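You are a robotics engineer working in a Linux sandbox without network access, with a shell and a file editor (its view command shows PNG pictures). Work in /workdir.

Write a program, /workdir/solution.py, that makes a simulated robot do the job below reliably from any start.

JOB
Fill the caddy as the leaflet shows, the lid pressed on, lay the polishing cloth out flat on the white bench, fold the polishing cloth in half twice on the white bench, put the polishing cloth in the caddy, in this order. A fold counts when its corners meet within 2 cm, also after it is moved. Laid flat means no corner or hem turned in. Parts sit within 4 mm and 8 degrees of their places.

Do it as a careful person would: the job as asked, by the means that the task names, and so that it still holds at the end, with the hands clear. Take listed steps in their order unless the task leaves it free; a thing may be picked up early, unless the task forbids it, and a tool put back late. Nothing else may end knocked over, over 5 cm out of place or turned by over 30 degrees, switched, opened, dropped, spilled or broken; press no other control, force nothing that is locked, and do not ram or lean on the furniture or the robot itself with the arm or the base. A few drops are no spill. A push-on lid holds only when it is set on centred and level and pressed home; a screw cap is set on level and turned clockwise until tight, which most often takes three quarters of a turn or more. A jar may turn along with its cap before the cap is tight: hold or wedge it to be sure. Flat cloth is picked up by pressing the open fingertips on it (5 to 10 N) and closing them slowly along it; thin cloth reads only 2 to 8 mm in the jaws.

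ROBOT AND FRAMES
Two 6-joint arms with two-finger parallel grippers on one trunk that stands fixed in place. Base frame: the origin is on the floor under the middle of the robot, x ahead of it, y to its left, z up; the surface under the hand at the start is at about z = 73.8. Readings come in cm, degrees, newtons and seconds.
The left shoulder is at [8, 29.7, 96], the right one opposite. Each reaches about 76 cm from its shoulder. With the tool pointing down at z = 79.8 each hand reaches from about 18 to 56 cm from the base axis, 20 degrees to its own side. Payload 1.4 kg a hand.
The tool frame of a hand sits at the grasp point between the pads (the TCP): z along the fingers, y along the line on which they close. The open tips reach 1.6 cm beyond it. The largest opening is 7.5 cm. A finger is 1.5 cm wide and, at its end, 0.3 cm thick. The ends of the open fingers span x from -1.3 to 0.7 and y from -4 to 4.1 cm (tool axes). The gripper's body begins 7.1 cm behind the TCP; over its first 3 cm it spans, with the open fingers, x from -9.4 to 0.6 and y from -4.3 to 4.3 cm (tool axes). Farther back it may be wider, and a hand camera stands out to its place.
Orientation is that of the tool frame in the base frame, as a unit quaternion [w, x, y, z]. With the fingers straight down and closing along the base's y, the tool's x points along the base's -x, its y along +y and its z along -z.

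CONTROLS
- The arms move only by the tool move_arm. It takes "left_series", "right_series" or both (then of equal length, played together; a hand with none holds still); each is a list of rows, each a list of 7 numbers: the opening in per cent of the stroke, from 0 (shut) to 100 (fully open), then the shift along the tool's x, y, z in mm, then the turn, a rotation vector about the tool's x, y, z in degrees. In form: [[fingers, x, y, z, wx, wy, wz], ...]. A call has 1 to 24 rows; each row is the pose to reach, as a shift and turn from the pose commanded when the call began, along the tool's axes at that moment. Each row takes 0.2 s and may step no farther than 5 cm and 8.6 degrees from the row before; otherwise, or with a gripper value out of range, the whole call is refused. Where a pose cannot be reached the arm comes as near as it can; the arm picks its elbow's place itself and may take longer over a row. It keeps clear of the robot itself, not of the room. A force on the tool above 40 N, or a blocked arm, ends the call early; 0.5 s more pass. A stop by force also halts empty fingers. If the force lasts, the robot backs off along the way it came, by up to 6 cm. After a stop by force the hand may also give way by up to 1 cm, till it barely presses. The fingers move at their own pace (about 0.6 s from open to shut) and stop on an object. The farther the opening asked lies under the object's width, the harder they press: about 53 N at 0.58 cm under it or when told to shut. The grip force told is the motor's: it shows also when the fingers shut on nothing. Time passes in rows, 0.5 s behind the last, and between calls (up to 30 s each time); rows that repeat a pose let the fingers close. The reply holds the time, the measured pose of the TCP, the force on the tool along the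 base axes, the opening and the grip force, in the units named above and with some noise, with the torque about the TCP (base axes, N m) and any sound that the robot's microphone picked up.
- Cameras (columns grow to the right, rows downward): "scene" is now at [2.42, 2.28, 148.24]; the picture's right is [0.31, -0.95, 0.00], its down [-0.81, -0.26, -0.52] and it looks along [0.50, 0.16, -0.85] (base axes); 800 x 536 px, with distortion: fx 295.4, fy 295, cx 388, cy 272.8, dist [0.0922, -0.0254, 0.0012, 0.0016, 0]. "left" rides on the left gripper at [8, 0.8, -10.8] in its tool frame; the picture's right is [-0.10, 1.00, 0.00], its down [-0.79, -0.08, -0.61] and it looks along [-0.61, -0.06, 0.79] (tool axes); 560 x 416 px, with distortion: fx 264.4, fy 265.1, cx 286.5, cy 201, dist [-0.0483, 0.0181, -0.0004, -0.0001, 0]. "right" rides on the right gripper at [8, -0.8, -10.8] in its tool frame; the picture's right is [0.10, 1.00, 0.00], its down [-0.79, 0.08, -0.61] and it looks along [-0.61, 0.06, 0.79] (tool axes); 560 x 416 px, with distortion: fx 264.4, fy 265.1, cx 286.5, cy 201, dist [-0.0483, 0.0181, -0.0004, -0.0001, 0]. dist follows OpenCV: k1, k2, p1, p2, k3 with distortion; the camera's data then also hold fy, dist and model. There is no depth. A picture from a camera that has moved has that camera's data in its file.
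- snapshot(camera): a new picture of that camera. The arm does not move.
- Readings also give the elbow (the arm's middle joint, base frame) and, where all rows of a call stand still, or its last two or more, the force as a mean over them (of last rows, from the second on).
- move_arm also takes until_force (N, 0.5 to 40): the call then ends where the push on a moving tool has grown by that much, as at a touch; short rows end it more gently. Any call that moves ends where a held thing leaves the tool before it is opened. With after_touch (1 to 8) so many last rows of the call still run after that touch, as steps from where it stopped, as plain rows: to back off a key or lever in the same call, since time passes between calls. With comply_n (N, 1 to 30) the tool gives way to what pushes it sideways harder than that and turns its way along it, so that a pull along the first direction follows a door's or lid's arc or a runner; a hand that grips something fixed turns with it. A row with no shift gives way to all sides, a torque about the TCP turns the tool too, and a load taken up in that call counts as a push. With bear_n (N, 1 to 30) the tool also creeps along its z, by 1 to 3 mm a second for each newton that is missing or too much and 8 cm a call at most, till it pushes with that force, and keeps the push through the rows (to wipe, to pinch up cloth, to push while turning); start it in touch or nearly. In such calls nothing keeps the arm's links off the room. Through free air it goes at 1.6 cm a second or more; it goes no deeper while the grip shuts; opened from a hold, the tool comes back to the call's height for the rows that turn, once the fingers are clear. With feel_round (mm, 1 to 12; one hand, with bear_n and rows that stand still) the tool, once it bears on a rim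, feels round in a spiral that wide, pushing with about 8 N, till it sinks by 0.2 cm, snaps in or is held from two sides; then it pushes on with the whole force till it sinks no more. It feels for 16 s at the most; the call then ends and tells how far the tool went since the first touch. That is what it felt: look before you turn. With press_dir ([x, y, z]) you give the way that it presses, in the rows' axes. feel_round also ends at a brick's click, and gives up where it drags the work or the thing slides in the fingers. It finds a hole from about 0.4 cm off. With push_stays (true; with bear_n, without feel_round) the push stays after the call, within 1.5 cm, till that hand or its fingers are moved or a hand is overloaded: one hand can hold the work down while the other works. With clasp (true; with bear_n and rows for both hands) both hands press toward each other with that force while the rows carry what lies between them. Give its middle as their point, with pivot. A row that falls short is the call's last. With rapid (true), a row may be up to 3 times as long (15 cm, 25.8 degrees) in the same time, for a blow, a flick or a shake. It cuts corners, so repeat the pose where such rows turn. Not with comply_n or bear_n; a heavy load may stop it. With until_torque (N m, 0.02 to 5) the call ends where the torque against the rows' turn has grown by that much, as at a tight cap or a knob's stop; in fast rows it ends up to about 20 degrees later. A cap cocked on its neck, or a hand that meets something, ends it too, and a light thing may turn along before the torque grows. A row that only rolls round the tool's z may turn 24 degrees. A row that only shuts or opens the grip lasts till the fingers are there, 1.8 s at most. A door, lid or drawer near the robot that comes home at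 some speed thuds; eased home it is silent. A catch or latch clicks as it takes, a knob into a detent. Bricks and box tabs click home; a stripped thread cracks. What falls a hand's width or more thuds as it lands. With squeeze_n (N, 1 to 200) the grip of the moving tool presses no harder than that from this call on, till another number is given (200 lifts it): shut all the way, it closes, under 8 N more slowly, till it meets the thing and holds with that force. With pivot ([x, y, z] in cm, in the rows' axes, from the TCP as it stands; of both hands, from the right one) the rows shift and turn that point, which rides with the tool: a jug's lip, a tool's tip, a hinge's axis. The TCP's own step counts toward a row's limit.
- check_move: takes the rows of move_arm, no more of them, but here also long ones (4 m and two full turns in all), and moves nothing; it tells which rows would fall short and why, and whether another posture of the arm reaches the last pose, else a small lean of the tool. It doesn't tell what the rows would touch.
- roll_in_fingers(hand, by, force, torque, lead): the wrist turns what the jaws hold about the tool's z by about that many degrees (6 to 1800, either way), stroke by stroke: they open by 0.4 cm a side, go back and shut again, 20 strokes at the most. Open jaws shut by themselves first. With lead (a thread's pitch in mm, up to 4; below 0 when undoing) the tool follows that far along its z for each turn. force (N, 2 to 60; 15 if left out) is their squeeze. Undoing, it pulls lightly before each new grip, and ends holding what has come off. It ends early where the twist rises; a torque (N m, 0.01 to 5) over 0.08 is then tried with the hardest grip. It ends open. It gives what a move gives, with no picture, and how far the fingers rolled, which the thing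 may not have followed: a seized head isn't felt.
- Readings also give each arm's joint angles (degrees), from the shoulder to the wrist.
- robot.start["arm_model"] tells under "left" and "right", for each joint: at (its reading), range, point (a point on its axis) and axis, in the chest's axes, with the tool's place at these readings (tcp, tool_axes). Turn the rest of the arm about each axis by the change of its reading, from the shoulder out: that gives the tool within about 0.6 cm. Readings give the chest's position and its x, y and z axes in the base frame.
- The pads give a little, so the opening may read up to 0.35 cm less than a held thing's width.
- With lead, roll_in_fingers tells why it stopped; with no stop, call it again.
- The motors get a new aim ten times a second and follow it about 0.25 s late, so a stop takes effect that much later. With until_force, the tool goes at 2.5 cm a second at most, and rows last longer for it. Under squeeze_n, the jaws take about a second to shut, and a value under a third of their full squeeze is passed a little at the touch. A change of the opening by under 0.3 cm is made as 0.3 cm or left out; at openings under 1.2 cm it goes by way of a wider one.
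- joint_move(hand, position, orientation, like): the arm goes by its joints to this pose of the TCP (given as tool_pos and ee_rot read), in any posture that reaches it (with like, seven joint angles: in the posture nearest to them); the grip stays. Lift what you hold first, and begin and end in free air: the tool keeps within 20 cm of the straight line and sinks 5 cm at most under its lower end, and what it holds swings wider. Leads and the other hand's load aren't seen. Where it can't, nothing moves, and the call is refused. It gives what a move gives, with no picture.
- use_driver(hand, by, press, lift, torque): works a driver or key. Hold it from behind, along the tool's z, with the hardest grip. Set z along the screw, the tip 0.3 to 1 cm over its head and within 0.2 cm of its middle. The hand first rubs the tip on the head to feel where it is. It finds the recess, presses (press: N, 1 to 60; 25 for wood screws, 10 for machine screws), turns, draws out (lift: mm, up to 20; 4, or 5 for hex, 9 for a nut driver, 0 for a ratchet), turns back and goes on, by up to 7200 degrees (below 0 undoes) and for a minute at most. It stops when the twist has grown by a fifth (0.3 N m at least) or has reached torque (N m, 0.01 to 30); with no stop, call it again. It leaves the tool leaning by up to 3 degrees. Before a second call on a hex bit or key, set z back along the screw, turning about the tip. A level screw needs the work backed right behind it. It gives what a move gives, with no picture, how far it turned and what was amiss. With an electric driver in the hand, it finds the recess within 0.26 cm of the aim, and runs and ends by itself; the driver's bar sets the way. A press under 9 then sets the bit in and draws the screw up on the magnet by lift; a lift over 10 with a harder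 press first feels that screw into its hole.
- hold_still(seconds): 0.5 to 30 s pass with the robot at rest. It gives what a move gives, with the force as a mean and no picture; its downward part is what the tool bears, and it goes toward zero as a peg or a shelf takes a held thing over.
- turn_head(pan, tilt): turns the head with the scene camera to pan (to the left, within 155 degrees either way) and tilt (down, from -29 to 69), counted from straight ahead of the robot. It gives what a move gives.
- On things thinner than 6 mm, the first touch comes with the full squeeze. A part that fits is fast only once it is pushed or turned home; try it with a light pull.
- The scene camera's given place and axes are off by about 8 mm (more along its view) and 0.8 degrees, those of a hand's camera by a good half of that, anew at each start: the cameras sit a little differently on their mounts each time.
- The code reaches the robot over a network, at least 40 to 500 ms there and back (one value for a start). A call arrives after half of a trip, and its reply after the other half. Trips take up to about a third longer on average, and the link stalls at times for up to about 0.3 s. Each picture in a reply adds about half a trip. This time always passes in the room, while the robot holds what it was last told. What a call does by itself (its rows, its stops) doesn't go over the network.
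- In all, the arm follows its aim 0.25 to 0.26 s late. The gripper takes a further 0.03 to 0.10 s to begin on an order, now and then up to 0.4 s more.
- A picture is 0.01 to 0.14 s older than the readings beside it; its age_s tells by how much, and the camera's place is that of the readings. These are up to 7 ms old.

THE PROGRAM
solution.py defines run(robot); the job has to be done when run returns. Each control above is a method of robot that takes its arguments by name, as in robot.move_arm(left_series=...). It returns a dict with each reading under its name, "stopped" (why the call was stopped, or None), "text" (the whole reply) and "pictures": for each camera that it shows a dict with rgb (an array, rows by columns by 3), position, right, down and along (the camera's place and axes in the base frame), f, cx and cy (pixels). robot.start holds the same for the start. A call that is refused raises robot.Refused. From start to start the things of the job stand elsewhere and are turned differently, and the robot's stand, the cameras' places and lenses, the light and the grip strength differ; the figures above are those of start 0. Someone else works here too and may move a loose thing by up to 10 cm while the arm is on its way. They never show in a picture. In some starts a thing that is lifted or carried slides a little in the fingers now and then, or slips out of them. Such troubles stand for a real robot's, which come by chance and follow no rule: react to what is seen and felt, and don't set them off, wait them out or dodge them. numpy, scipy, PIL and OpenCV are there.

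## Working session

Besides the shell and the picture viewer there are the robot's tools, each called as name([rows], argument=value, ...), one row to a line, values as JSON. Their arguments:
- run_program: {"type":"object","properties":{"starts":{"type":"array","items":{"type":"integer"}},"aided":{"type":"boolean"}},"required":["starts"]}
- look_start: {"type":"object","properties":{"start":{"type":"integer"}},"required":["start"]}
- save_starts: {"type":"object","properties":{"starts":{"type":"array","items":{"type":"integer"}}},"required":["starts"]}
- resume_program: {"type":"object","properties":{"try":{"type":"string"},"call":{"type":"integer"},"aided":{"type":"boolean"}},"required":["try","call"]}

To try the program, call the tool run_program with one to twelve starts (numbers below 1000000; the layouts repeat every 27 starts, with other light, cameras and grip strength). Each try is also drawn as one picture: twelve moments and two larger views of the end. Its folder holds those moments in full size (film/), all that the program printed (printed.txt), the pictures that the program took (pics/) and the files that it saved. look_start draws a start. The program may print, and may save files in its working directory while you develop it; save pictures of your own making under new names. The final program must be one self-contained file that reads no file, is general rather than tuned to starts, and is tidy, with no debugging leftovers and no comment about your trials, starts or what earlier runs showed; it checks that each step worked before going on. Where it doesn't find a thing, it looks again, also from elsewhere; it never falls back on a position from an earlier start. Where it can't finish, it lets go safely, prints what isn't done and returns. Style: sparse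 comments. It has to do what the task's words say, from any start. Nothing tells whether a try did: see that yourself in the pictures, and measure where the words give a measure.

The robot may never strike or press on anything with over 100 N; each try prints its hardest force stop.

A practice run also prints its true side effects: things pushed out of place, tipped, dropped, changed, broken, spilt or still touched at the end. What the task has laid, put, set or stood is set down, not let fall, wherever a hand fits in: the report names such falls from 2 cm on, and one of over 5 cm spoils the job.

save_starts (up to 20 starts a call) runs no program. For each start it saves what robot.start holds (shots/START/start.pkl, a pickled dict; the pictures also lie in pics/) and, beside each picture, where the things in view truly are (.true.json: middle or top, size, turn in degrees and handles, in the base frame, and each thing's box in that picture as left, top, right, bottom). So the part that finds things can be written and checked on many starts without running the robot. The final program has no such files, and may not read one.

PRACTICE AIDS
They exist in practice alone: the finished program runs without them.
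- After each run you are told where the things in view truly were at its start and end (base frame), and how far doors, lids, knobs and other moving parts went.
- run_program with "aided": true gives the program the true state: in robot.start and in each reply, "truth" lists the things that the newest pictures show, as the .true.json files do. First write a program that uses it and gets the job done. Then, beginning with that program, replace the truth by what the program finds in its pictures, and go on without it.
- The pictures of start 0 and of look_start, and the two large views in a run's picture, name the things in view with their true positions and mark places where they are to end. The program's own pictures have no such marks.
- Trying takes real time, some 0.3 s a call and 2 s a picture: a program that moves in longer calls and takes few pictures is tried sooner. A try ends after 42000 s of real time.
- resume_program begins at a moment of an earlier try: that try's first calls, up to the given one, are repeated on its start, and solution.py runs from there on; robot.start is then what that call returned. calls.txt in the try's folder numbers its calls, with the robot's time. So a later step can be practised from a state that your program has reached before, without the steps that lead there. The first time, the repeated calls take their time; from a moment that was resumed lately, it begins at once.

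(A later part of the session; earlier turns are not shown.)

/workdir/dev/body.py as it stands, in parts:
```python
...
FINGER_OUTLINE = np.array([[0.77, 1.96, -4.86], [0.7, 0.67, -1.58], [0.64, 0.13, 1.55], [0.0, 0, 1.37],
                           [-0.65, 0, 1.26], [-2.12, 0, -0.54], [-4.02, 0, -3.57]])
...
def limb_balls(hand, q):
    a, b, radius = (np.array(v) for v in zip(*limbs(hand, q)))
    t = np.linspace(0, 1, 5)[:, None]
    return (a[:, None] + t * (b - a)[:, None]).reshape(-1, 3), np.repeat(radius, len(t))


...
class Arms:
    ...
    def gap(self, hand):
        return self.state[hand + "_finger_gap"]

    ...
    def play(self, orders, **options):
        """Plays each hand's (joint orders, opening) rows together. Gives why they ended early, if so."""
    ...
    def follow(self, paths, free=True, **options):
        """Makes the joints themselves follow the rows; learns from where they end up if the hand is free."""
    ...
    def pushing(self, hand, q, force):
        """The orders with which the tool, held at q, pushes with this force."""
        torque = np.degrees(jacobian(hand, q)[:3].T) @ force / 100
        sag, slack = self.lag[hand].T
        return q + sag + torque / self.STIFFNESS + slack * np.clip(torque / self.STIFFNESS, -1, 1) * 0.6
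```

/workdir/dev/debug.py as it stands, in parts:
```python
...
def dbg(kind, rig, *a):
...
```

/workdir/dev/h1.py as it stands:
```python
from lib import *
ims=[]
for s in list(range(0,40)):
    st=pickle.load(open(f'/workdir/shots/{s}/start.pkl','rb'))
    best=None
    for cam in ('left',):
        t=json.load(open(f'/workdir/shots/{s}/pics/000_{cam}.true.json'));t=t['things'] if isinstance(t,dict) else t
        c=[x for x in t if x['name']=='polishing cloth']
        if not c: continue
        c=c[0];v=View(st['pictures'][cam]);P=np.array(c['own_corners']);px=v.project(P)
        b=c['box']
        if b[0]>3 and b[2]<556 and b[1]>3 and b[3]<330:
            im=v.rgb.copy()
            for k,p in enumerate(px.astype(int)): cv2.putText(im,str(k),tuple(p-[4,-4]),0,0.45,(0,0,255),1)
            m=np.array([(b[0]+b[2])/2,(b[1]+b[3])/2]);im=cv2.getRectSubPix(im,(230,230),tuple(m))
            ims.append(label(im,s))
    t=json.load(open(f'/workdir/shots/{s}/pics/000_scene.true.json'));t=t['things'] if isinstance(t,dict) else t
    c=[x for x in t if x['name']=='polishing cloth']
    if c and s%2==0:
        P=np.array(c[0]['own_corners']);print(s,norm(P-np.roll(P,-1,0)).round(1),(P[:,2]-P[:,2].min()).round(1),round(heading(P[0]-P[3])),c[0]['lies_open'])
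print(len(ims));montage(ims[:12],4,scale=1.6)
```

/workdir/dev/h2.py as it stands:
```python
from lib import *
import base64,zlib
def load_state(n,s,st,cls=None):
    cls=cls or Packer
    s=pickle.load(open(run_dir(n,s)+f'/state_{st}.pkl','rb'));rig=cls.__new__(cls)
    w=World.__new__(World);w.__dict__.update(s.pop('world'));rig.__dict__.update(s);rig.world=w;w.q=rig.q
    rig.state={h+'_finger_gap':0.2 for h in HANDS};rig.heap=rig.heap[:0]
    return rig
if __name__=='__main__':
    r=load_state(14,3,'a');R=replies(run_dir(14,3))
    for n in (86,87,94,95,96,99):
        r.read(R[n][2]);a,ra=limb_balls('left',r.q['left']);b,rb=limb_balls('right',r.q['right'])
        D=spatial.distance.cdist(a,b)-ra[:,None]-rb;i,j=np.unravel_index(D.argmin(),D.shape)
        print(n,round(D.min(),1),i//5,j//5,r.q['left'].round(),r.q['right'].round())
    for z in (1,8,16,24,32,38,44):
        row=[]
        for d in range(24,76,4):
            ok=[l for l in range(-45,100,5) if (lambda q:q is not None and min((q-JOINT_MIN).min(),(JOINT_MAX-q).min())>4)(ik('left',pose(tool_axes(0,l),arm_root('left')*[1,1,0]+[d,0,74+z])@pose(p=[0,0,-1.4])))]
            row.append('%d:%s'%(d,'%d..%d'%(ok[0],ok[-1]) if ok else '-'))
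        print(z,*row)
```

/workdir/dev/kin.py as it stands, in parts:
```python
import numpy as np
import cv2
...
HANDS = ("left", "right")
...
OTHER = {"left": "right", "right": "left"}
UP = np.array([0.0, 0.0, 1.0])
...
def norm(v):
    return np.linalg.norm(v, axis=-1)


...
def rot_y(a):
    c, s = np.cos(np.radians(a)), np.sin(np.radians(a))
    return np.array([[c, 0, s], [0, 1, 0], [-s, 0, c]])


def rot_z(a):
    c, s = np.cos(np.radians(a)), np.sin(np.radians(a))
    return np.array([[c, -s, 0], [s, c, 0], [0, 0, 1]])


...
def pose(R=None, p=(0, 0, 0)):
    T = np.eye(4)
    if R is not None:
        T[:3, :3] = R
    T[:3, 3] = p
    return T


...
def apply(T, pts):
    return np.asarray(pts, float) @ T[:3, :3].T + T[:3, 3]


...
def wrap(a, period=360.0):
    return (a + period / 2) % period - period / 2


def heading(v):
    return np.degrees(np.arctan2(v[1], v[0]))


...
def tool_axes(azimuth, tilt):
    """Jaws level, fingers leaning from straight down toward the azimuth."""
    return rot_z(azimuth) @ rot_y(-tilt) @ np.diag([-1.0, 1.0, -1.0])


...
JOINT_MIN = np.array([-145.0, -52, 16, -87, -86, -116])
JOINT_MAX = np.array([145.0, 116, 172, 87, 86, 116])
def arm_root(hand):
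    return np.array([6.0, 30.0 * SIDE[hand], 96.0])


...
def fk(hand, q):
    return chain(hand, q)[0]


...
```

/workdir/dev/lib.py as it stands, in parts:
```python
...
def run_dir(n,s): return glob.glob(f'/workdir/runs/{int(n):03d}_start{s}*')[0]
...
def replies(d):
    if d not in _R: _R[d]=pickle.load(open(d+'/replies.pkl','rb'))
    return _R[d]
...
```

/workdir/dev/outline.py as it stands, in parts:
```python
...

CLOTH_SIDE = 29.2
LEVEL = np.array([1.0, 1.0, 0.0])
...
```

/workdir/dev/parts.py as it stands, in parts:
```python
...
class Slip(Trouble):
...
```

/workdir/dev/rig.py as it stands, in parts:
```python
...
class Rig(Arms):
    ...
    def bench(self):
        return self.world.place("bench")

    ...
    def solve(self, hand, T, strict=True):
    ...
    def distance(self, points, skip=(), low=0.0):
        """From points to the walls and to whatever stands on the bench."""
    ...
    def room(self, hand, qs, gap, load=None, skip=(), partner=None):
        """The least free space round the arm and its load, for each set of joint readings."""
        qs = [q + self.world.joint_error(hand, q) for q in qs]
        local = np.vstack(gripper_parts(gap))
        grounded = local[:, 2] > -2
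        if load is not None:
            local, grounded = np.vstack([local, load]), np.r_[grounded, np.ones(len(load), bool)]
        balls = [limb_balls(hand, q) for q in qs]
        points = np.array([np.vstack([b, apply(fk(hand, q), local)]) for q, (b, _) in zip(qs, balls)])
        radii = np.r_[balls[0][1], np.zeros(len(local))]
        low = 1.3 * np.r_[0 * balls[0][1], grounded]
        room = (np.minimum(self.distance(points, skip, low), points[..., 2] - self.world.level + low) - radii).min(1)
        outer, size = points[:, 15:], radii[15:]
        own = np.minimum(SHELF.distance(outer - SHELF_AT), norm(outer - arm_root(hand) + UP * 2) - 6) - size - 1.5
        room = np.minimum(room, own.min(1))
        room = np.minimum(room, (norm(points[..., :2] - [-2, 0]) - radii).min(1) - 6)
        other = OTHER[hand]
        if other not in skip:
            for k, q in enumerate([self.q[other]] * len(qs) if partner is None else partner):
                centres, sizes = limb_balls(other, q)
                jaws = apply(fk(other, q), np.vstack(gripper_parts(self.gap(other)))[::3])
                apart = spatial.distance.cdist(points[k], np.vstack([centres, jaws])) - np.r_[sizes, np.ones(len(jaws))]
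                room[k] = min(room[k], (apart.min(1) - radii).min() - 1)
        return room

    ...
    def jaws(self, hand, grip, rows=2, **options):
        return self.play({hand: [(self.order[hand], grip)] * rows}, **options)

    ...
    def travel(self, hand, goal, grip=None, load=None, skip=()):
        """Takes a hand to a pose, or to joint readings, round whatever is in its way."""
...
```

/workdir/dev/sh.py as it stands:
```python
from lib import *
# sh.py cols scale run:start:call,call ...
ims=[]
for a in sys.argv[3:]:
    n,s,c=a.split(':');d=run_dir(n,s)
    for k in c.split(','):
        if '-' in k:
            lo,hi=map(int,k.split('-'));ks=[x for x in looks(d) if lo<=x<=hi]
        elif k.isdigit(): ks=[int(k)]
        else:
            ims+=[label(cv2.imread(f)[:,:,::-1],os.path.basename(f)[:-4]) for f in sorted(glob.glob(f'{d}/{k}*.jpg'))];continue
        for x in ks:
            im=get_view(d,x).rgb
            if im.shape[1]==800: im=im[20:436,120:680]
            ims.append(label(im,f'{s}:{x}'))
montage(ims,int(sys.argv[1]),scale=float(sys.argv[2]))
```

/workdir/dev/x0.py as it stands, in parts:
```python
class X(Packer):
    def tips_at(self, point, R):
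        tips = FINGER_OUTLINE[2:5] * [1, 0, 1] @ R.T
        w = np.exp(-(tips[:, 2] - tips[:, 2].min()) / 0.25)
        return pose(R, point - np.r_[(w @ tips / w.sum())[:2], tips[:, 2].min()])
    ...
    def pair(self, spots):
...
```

```bash
cd /workdir/dev && python h1.py; cd ..; ls v
```

```text
0 [ 7.3 11.7 12.2 16.4] [0.  1.7 4.8 0. ] -2 0.22
2 [ 7.1 10.5 14.3 14.5] [0.  1.4 0.8 0. ] -41 0.19
4 [ 8.9  9.9 15.7 17. ] [0.  1.6 3.1 0. ] 2 0.27
6 [ 9.  13.3 11.1 14.8] [0.  0.1 5.4 0. ] 4 0.26
8 [ 9.4  8.1 15.7 16.6] [0.  3.1 1.1 0. ] 0 0.24
10 [ 7.3 13.2 14.9 17.7] [0.  1.7 6.3 0. ] -31 0.23
12 [ 7.6 11.  14.2 16.8] [0.  1.8 5.2 0. ] 14 0.26
14 [ 9.7 12.1 15.4 14.4] [0.  2.5 0.  0. ] 14 0.21
16 [ 7.9 12.1 12.  14.5] [0.  1.7 4.3 0. ] -8 0.18
18 [ 8.6 11.1 14.9 14.9] [0.  1.4 1.6 0. ] -16 0.17
20 [ 6.8 10.7 14.4 17.3] [0.  2.7 2.9 0. ] 0 0.21
22 [10.1  9.9 13.9 16.9] [0.  2.9 2.3 0. ] -11 0.22
24 [ 8.   9.  14.5 14.9] [0.  2.2 6.6 0. ] -2 0.22
26 [ 8.6 12.3 13.9 16.1] [0.  1.1 2.7 0. ] -55 0.19
28 [ 8.   9.2 15.2 15.6] [0.  1.6 1.8 0. ] -6 0.21
30 [ 7.3  9.9 16.5 16.2] [0.  0.9 4.2 0.1] 17 0.19
32 [ 7.1 11.9  9.3 14. ] [0.  1.8 4.2 0. ] 9 0.24
34 [10.4  8.2 15.2 15.4] [0.  0.8 4.3 0.1] -11 0.2
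36 [ 7.9  8.7 14.8 16.4] [0.  0.8 1.5 0. ] -15 0.24
38 [ 7.5 10.4 14.6 15.2] [0.  2.1 6.6 0.1] -16 0.2
36
a.png
b.png
cal1.pkl
cal2.pkl
```

View /workdir/start0/pics/000_scene.png

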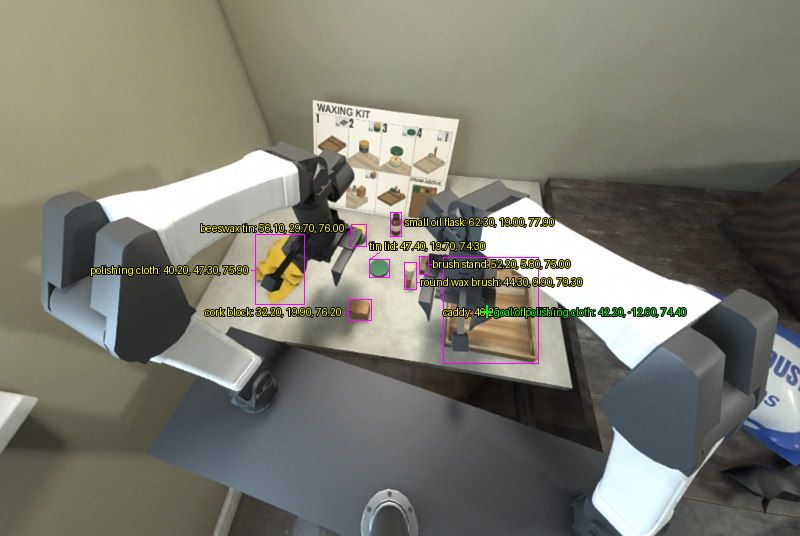

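View /workdir/v/a.png

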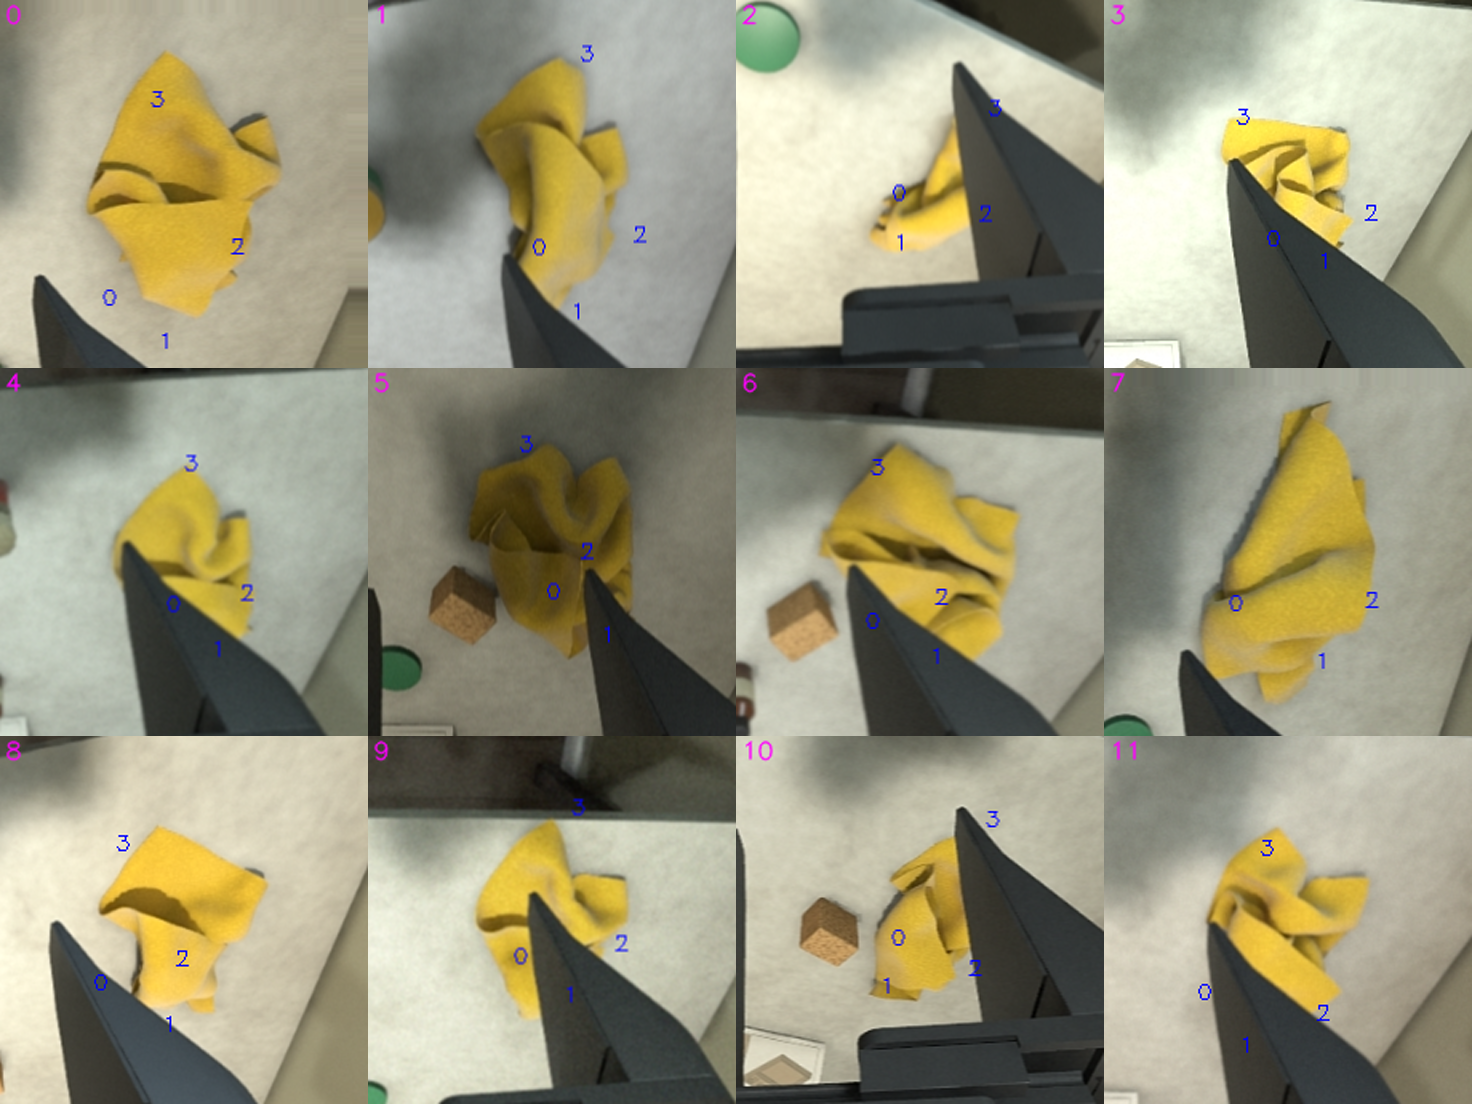

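```bash
cd /workdir/dev && python sh.py 7 0.5 16:6:c 17:6:c 18:6:c 19:6:c 20:6:c 23:6:c 26:6:c 27:6:c
```

```text
(no output)
```

View /workdir/v/a.png

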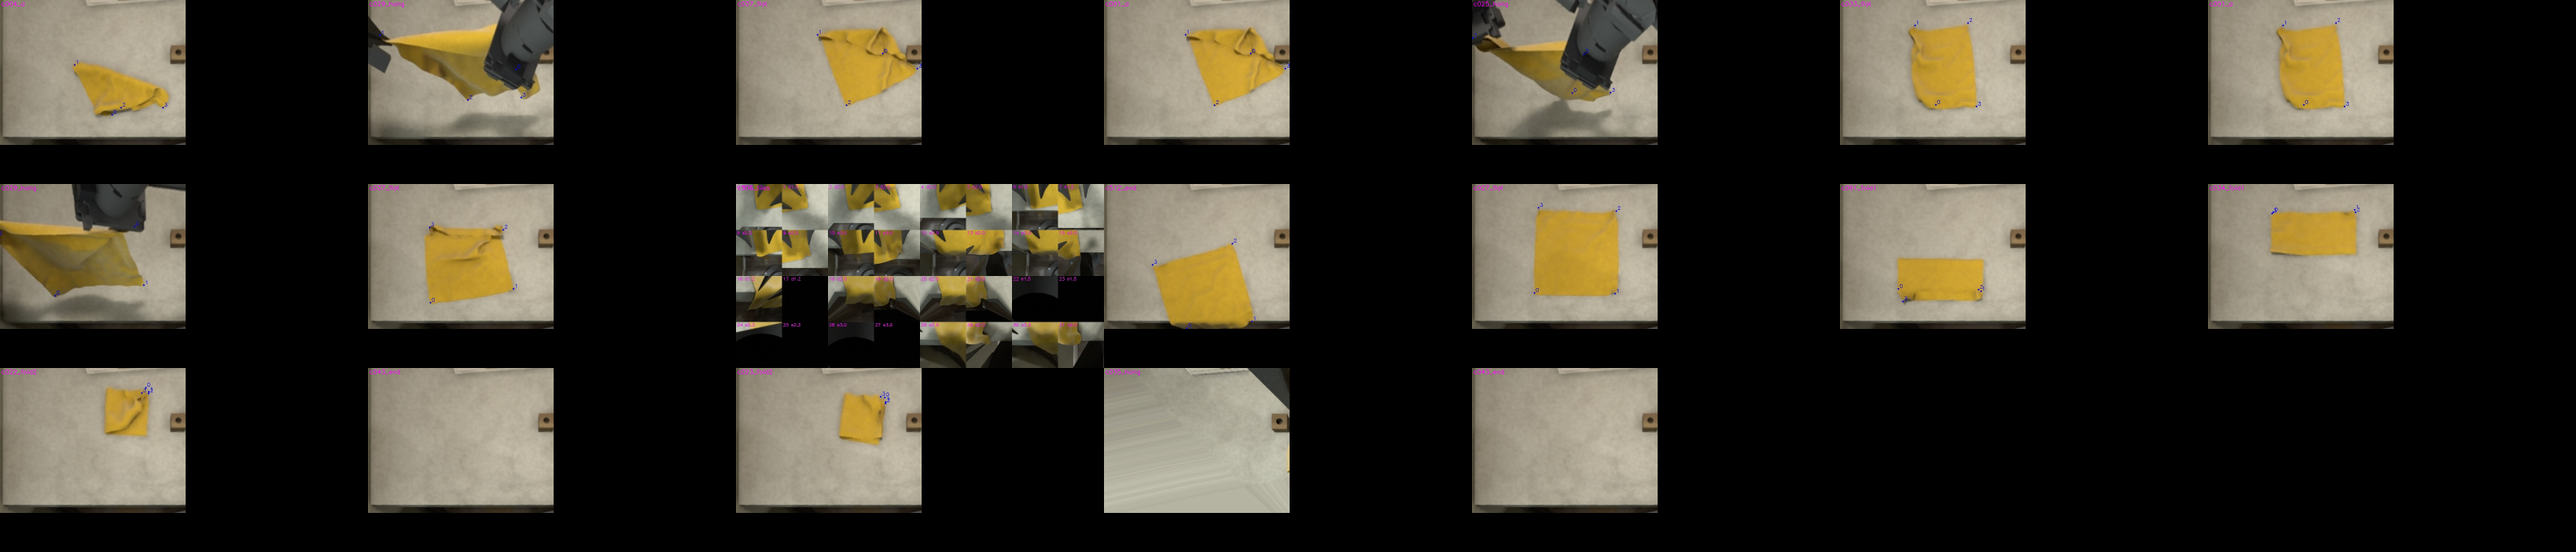

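```bash
cd /workdir/dev && for n in 016 020 023 027; do tail -1 ../runs/${n}_start6/printed.txt | cut -c1-200; tail -1 ../runs/${n}_start6/log.txt | cut -c1-60; head -1 ../runs/${n}_start6/log.txt | cut -c1-40; done; python - <<'E'
from h2 import *
for n in (20,23,27):
    R=replies(run_dir(n,6))
    for h in HANDS:
        print(n,h,' '.join('%g'%r[2][h+'_finger_gap'] for r in R if h+'_finger_gap' in r[2] and r[2][h+'_finger_gap']<1))
r=load_state(11,6,'filled');T=tips_at(np.array([45,30,75.]),tool_axes(0,10))
t=time.time()
for k in range(200): q=r.solve('left',tips_at(np.array([45,30,75.]),tool_axes(0,10)))
print((time.time()-t)/200);t=time.time()
for k in range(20): r.room('left',[q]*6,4,skip=['right'])
print((time.time()-t)/120)
E
cat t6.py | cut -c1-220; cat truth.py
```

```text
a@37 real 108s
37 545s STAGE a
2 476s     follow l n4 [-0.17  0.37 -1.2
flat@27 fold1@61 real 246s
61 1398s MEET 5.64 1.24
1 1290s    route left 0 0.80 [2.6 2.6]
fold1@34 real 110s
34 1401s MEET 0.58 1.70
1 1344s    route left 0 0.80 [2.6 2.6]
fold2@23 real 181s
43 1478s TOP end 0.26 [[27.2, 84.9, 0.8], [25.5, 85.6, 1.1],
1 1401s    route left 0 0.80 [2.6 2.6]
20 left 0.15 0.12 0.12 0.12 0.12 0.12 0.12 0.12 0.12 0.12 0.12 0.12 0.12 0.19 0.15 0.15 0.15 0.15 0.15 0.15 0.15 0.15 0.15 0.15 0.15 0.15 0.15 0.15
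20 right 0.25 0.19 0.19 0.19 0.22 0.19 0.19 0.19 0.19 0.19
23 left 0.74 0.19 0.19 0.19 0.19 0.19 0.19 0.19 0.19 0.19 0.19 0.19 0.19 0.19
23 right 0.19 0.15 0.15 0.15 0.15 0.15
27 left 0.37 0.37 0.34 0.37 0.37
27 right 0.53 0.5 0.5 0.5
7.326126098632812e-05
0.0003063201904296875
from lib import *
def fake(s):
    d=pickle.load(open(f'/workdir/shots/{s}/start.pkl','rb'));th=things(s)
    class R: start=d
    r=Packer.__new__(Packer);Arms.__init__(r,R);r.world=w=World({});w.q=r.q;tb=th['white bench_top']
    w.reset('bench',[*tb['top'][:2],tb['yaw']+90,tb['top'][2]],[.1]*4)
    for n,N in NAMES.items():
        if N in th: w.put(n,pose(rot_z(th[N]['yaw']*(n in('caddy','cork','stand'))),[*th[N]['centre'][:2],w.level]))
    if 'stand' not in w.on: w.put('stand',r.bench@pose(p=[-7,-13,0]))
    w.put('leaflet',r.bench@pose(p=[10,-7,0]))
    c=np.array(th['polishing cloth']['centre']) if 'polishing cloth' in th else None
    r.heap=np.zeros((0,3)) if c is None else c+np.random.default_rng(0).uniform(-1,1,(40,3))*[7,4,0]
    return r
if __name__=='__main__':
  def dbg(k,*a):
    global out
    if k=='plan':
        b=a[2];out+=' | %s %.1f'%(a[1],b[0])+(' %s t%d%s'%(b[1][0],b[2].tilt,' RELAY' if b[4] is not None else '') if len(b)>2 else ' (%d,%d)'%a[3:5])
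  import lib;lib.dbg=dbg
  for s in map(int,sys.argv[1:]):
    r=fake(s);out='';t=time.time()
    if 'caddy' not in r.world.on: print(s,'no caddy');continue
    for n in PARTS:
        if n in r.world.on:
            try: r.plan(n)
            except Trouble as e: pass
        r.world.put(n,r.seat(n),on='caddy')
    print(s,out,'%.0fs'%(time.time()-t))
import json,glob,pickle,numpy as np
def things(s):
    th={}
    for c in ['scene','left','right']:
        for t in json.load(open(f'/workdir/shots/{s}/pics/000_{c}.true.json'))['things']:
            th[t['name']+('_top' if 'top' in t else '')]=t
    return th
```

```bash
cd /workdir/dev && cp hands.py hands_old.txt && cat > hands.py <<'E'


# ---------------------------------------------------------------- pinching and carrying cloth

PINCH_TILTS = (0, 12, -12, 24, 35, -24, 46, -35)
LEAST_GAP = 0.105


def lowest_tip(R):
    """From the TCP to where the shut fingers would touch the bench."""
    tips = FINGER_OUTLINE[2:5] * [1, 0, 1] @ R.T
    weight = np.exp((tips[:, 2].min() - tips[:, 2]) / 0.25)
    return np.r_[(weight @ tips / weight.sum())[:2], tips[:, 2].min()]


def moved(stance, shift, turn=0.0):
    return stance + np.r_[shift, turn, 0.0]


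def arm_balls(hand, q):
    centres, radii = limb_balls(hand, q)
    return np.c_[np.vstack([centres, apply(fk(hand, q), [[-4.4, 0, -8], [-1, 0, -2]])]), np.r_[radii, 5.5, 2.5]]


def apart(a, b):
    return (spatial.distance.cdist(a[:, :3], b[:, :3]) - a[:, 3:] - b[:, 3]).min()


class Pincher(Packer):
    """Works with stances: the fingertips' place, then the tool's azimuth and tilt."""

    def reach(self, hand, stance):
        """Joint readings for a stance, and how far the fingers have to lean outward to get there."""
        ahead = heading(stance[:3] - arm_root(hand))
        axes = tool_axes(np.clip(stance[3] - ahead, -118, 118), stance[4])

        def leaning(lean):
            R = rot_z(ahead) @ rot_y(-lean) @ axes
            T = pose(R, stance[:3] - lowest_tip(R))
            q = self.solve(hand, T, False)
            slack = np.minimum(q - JOINT_MIN - [0, 0, 7, 0, 0, 0], JOINT_MAX - q)[1:4].min()
            return q, 0.0 if slack > 2.5 else 0.01 + norm((self.world.tool(hand, q) - T)[:3, 3])

        misses = {}
        for lean in range(0, 100, 8):
            q, misses[lean] = leaning(lean)
            if not misses[lean]:
                for less in (4, 2, 1) if lean else ():
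                    nearer, miss = leaning(lean - less)
                    q, lean = (q, lean) if miss else (nearer, lean - less)
                return q, lean
        lean = min(misses, key=misses.get)
        return leaning(lean)[0], lean if misses[lean] < 0.1 else np.inf

    def tips(self, hand):
        tool = self.tool(hand)
        return tool[:3, 3] + lowest_tip(tool[:3, :3])

    def strain(self, hand, way, pinching):
        """How awkward it is for one arm to pass through these stances, and its joint readings on the way."""
        qs, cost = [], 0.0
        for stance in way:
            q, lean = self.reach(hand, stance)
            low = stance[2] < self.world.level + 2.5
            twisted = max(abs(stance[3] - heading(stance[:3] - arm_root(hand))), abs(q[5]) + 2, 100) - 100
            if np.isinf(lean) or (low and twisted > 17) or (pinching and not qs and lean > 3):
                return np.inf, None
            qs.append(q)
            cost += (lean / (35 if low else 200)) ** 2 + (twisted / (25 if low else 60)) ** 2
        room = self.room(hand, qs, 4.0, skip=[OTHER[hand], "cloth"]).min()
        return cost + 6 * max(0, 1 - room) if room > 0.2 else np.inf, qs

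    def choose(self, ways, leeway, pinching=True, flip=0.0):
        """Turns each hand within the leeway, and tilts it, so that its way can be gone. Gives (cost, ways)."""
        found = {}
        for hand, way in ways.items():
            way, found[hand] = np.array(way), []
            roll = way[0, 3] - heading(way[0, :3] - arm_root(hand))
            trials = [(2 * (off / leeway) ** 2 + (tilt / 50) ** 2 + flip * turn / 180, off + turn, tilt)
                      for off in np.linspace(-leeway, leeway, 9) for turn in (0, 180)[:1 + pinching] for tilt in PINCH_TILTS]
            for cost, turn, tilt in sorted(trials):
                trial = np.c_[way[:, :3], way[:, 3] + (wrap(roll + turn) - roll if pinching else turn), [tilt] * len(way)]
                strain, qs = self.strain(hand, trial, pinching)
                if strain < np.inf:
                    found[hand].append((cost + strain, {hand: trial}, [arm_balls(hand, q) for q in qs]))
                if len(found[hand]) >= 16 * len(ways):
                    break
            if not found[hand]:
                return np.inf, None
        if len(ways) == 1:
            return min(found[hand], key=lambda option: option[0])[:2]
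        best = (np.inf, None)
        for a, b in sorted(itertools.product(*found.values()), key=lambda pair: pair[0][0] + pair[1][0]):
            if a[0] + b[0] < best[0]:
                between = min(map(apart, a[2], b[2]))
                cost = a[0] + b[0] + 0.3 * max(0, 8 - between) ** 2
                if between > 5.6 and cost < best[0]:
                    best = (cost, {**a[1], **b[1]})
        return best

    def carry(self, ways, step=2.0):
        """Takes the hands together through their stances."""
        rows = {hand: [] for hand in ways}
        for goals in zip(*ways.values()):
            changes = np.array([goal - self.stance[hand] for hand, goal in zip(ways, goals)])
            count = int(max(norm(changes[:, :3]).max() / step, np.abs(changes[:, 3:]).max() / 6)) + 1
            for hand, goal in zip(ways, goals):
                between = np.linspace(self.stance[hand], goal, count + 1)[1:]
                rows[hand] += [(self.reach(hand, stance)[0], self.grip[hand]) for stance in between]
                self.stance[hand] = goal
        for _ in range(3):
            why = self.follow(rows, free=False)
            if not why or "left the tool" not in why:
                break
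            done = np.argmin(sum(norm(np.array([q for q, _ in rows[hand]]) - self.q[hand]) for hand in ways))
            rows = {hand: series[done:] for hand, series in rows.items()}
        return why

    def hover(self, hand, stance, opening, height=5.5):
        self.stance[hand] = moved(stance, UP * height)
        if self.travel(hand, self.reach(hand, self.stance[hand])[0], opening):
            raise Slip(f"the {hand} hand didn't get to the cloth")

    def touch(self, hand, stance, force):
        """Sets the fingertips down and presses on."""
        self.carry({hand: [moved(stance, UP * 2.5), moved(stance, UP * 0.8)]}, 1.2)
        self.carry({hand: [stance]}, 0.5)
        for _ in range(3):
            q = self.reach(hand, stance)[0]
            self.play({hand: [(self.pushing(hand, q, -UP * force), self.grip[hand])] * 2})
            sunk = stance[2] - self.tips(hand)[2]
            if sunk < 0.2:
                break
            stance = moved(stance, -UP * sunk)
        dbg("touch", self, hand, self.tips(hand) - self.stance[hand][:3])

    def pinch(self, hand, stance, force, lead):
        """Pinches the cloth up and lifts it a little along the lead. Tells whether the jaws have it."""
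        self.touch(hand, stance, force)
        self.jaws(hand, 0.0, 1, squeeze_n=20)
        self.jaws(hand, 0.0, 1, squeeze_n=200)
        self.carry({hand: [moved(stance, UP * 2 + lead)]}, 1.0)
        dbg("pinch", self, hand, self.gap(hand), stance[3:])
        return self.has_cloth(hand)

    def has_cloth(self, hand):
        return self.grip[hand] == 0 and self.gap(hand) > LEAST_GAP

    def let_go(self, hands, opening=3.6):
        self.play({hand: [(self.order[hand], opening)] * 2 for hand in hands})
        self.carry({hand: [moved(self.stance[hand], UP * 8)] for hand in hands}, 1.5)
E
sed -i 's/^import numpy as np$/import itertools\n\nimport numpy as np/' kin.py
sed -i 's/^CLOTH_SIDE = 29.2/CLOTH_SIDE = 29.7/' outline.py
sed -i 's/room\[k\] = min(room\[k\], (apart.min(1) - radii).min() - 1)/room[k] = min(room[k], (between.min(1) - radii).min() - 3.5)/; s/                apart = spatial.distance.cdist(points/                between = spatial.distance.cdist(points/' rig.py; grep -n "between" rig.py; grep -n "apart" find.py; grep -h "left the" ../runs/*/log.txt | head -3
```

```text
136:                between = spatial.distance.cdist(points[k], np.vstack([centres, jaws])) - np.r_[sizes, np.ones(len(jaws))]
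137:                room[k] = min(room[k], (between.min(1) - radii).min() - 3.5)
96:    apart = cv2.distanceTransform(np.uint8(cv2.blur(maps[main] * view.clear, (3, 3)) < 0.5), cv2.DIST_L2, 3)
97:    near = sample(apart, px) < max(shape.radius, shape.height / 2) * view.focal[0] / norm(grid - view.T[:3, 3])
115 820s   ! {'stopped': 'stopped in row 3 (right hand): the held thing left the tool; the commanded pose is now the measur
115 820s     follow r n3 [-0.34  0.07  1.09 -1.65  0.31 -0.15] stopped in row 3 (right hand): the held thing left the tool; the commanded pose is now the measured one
```

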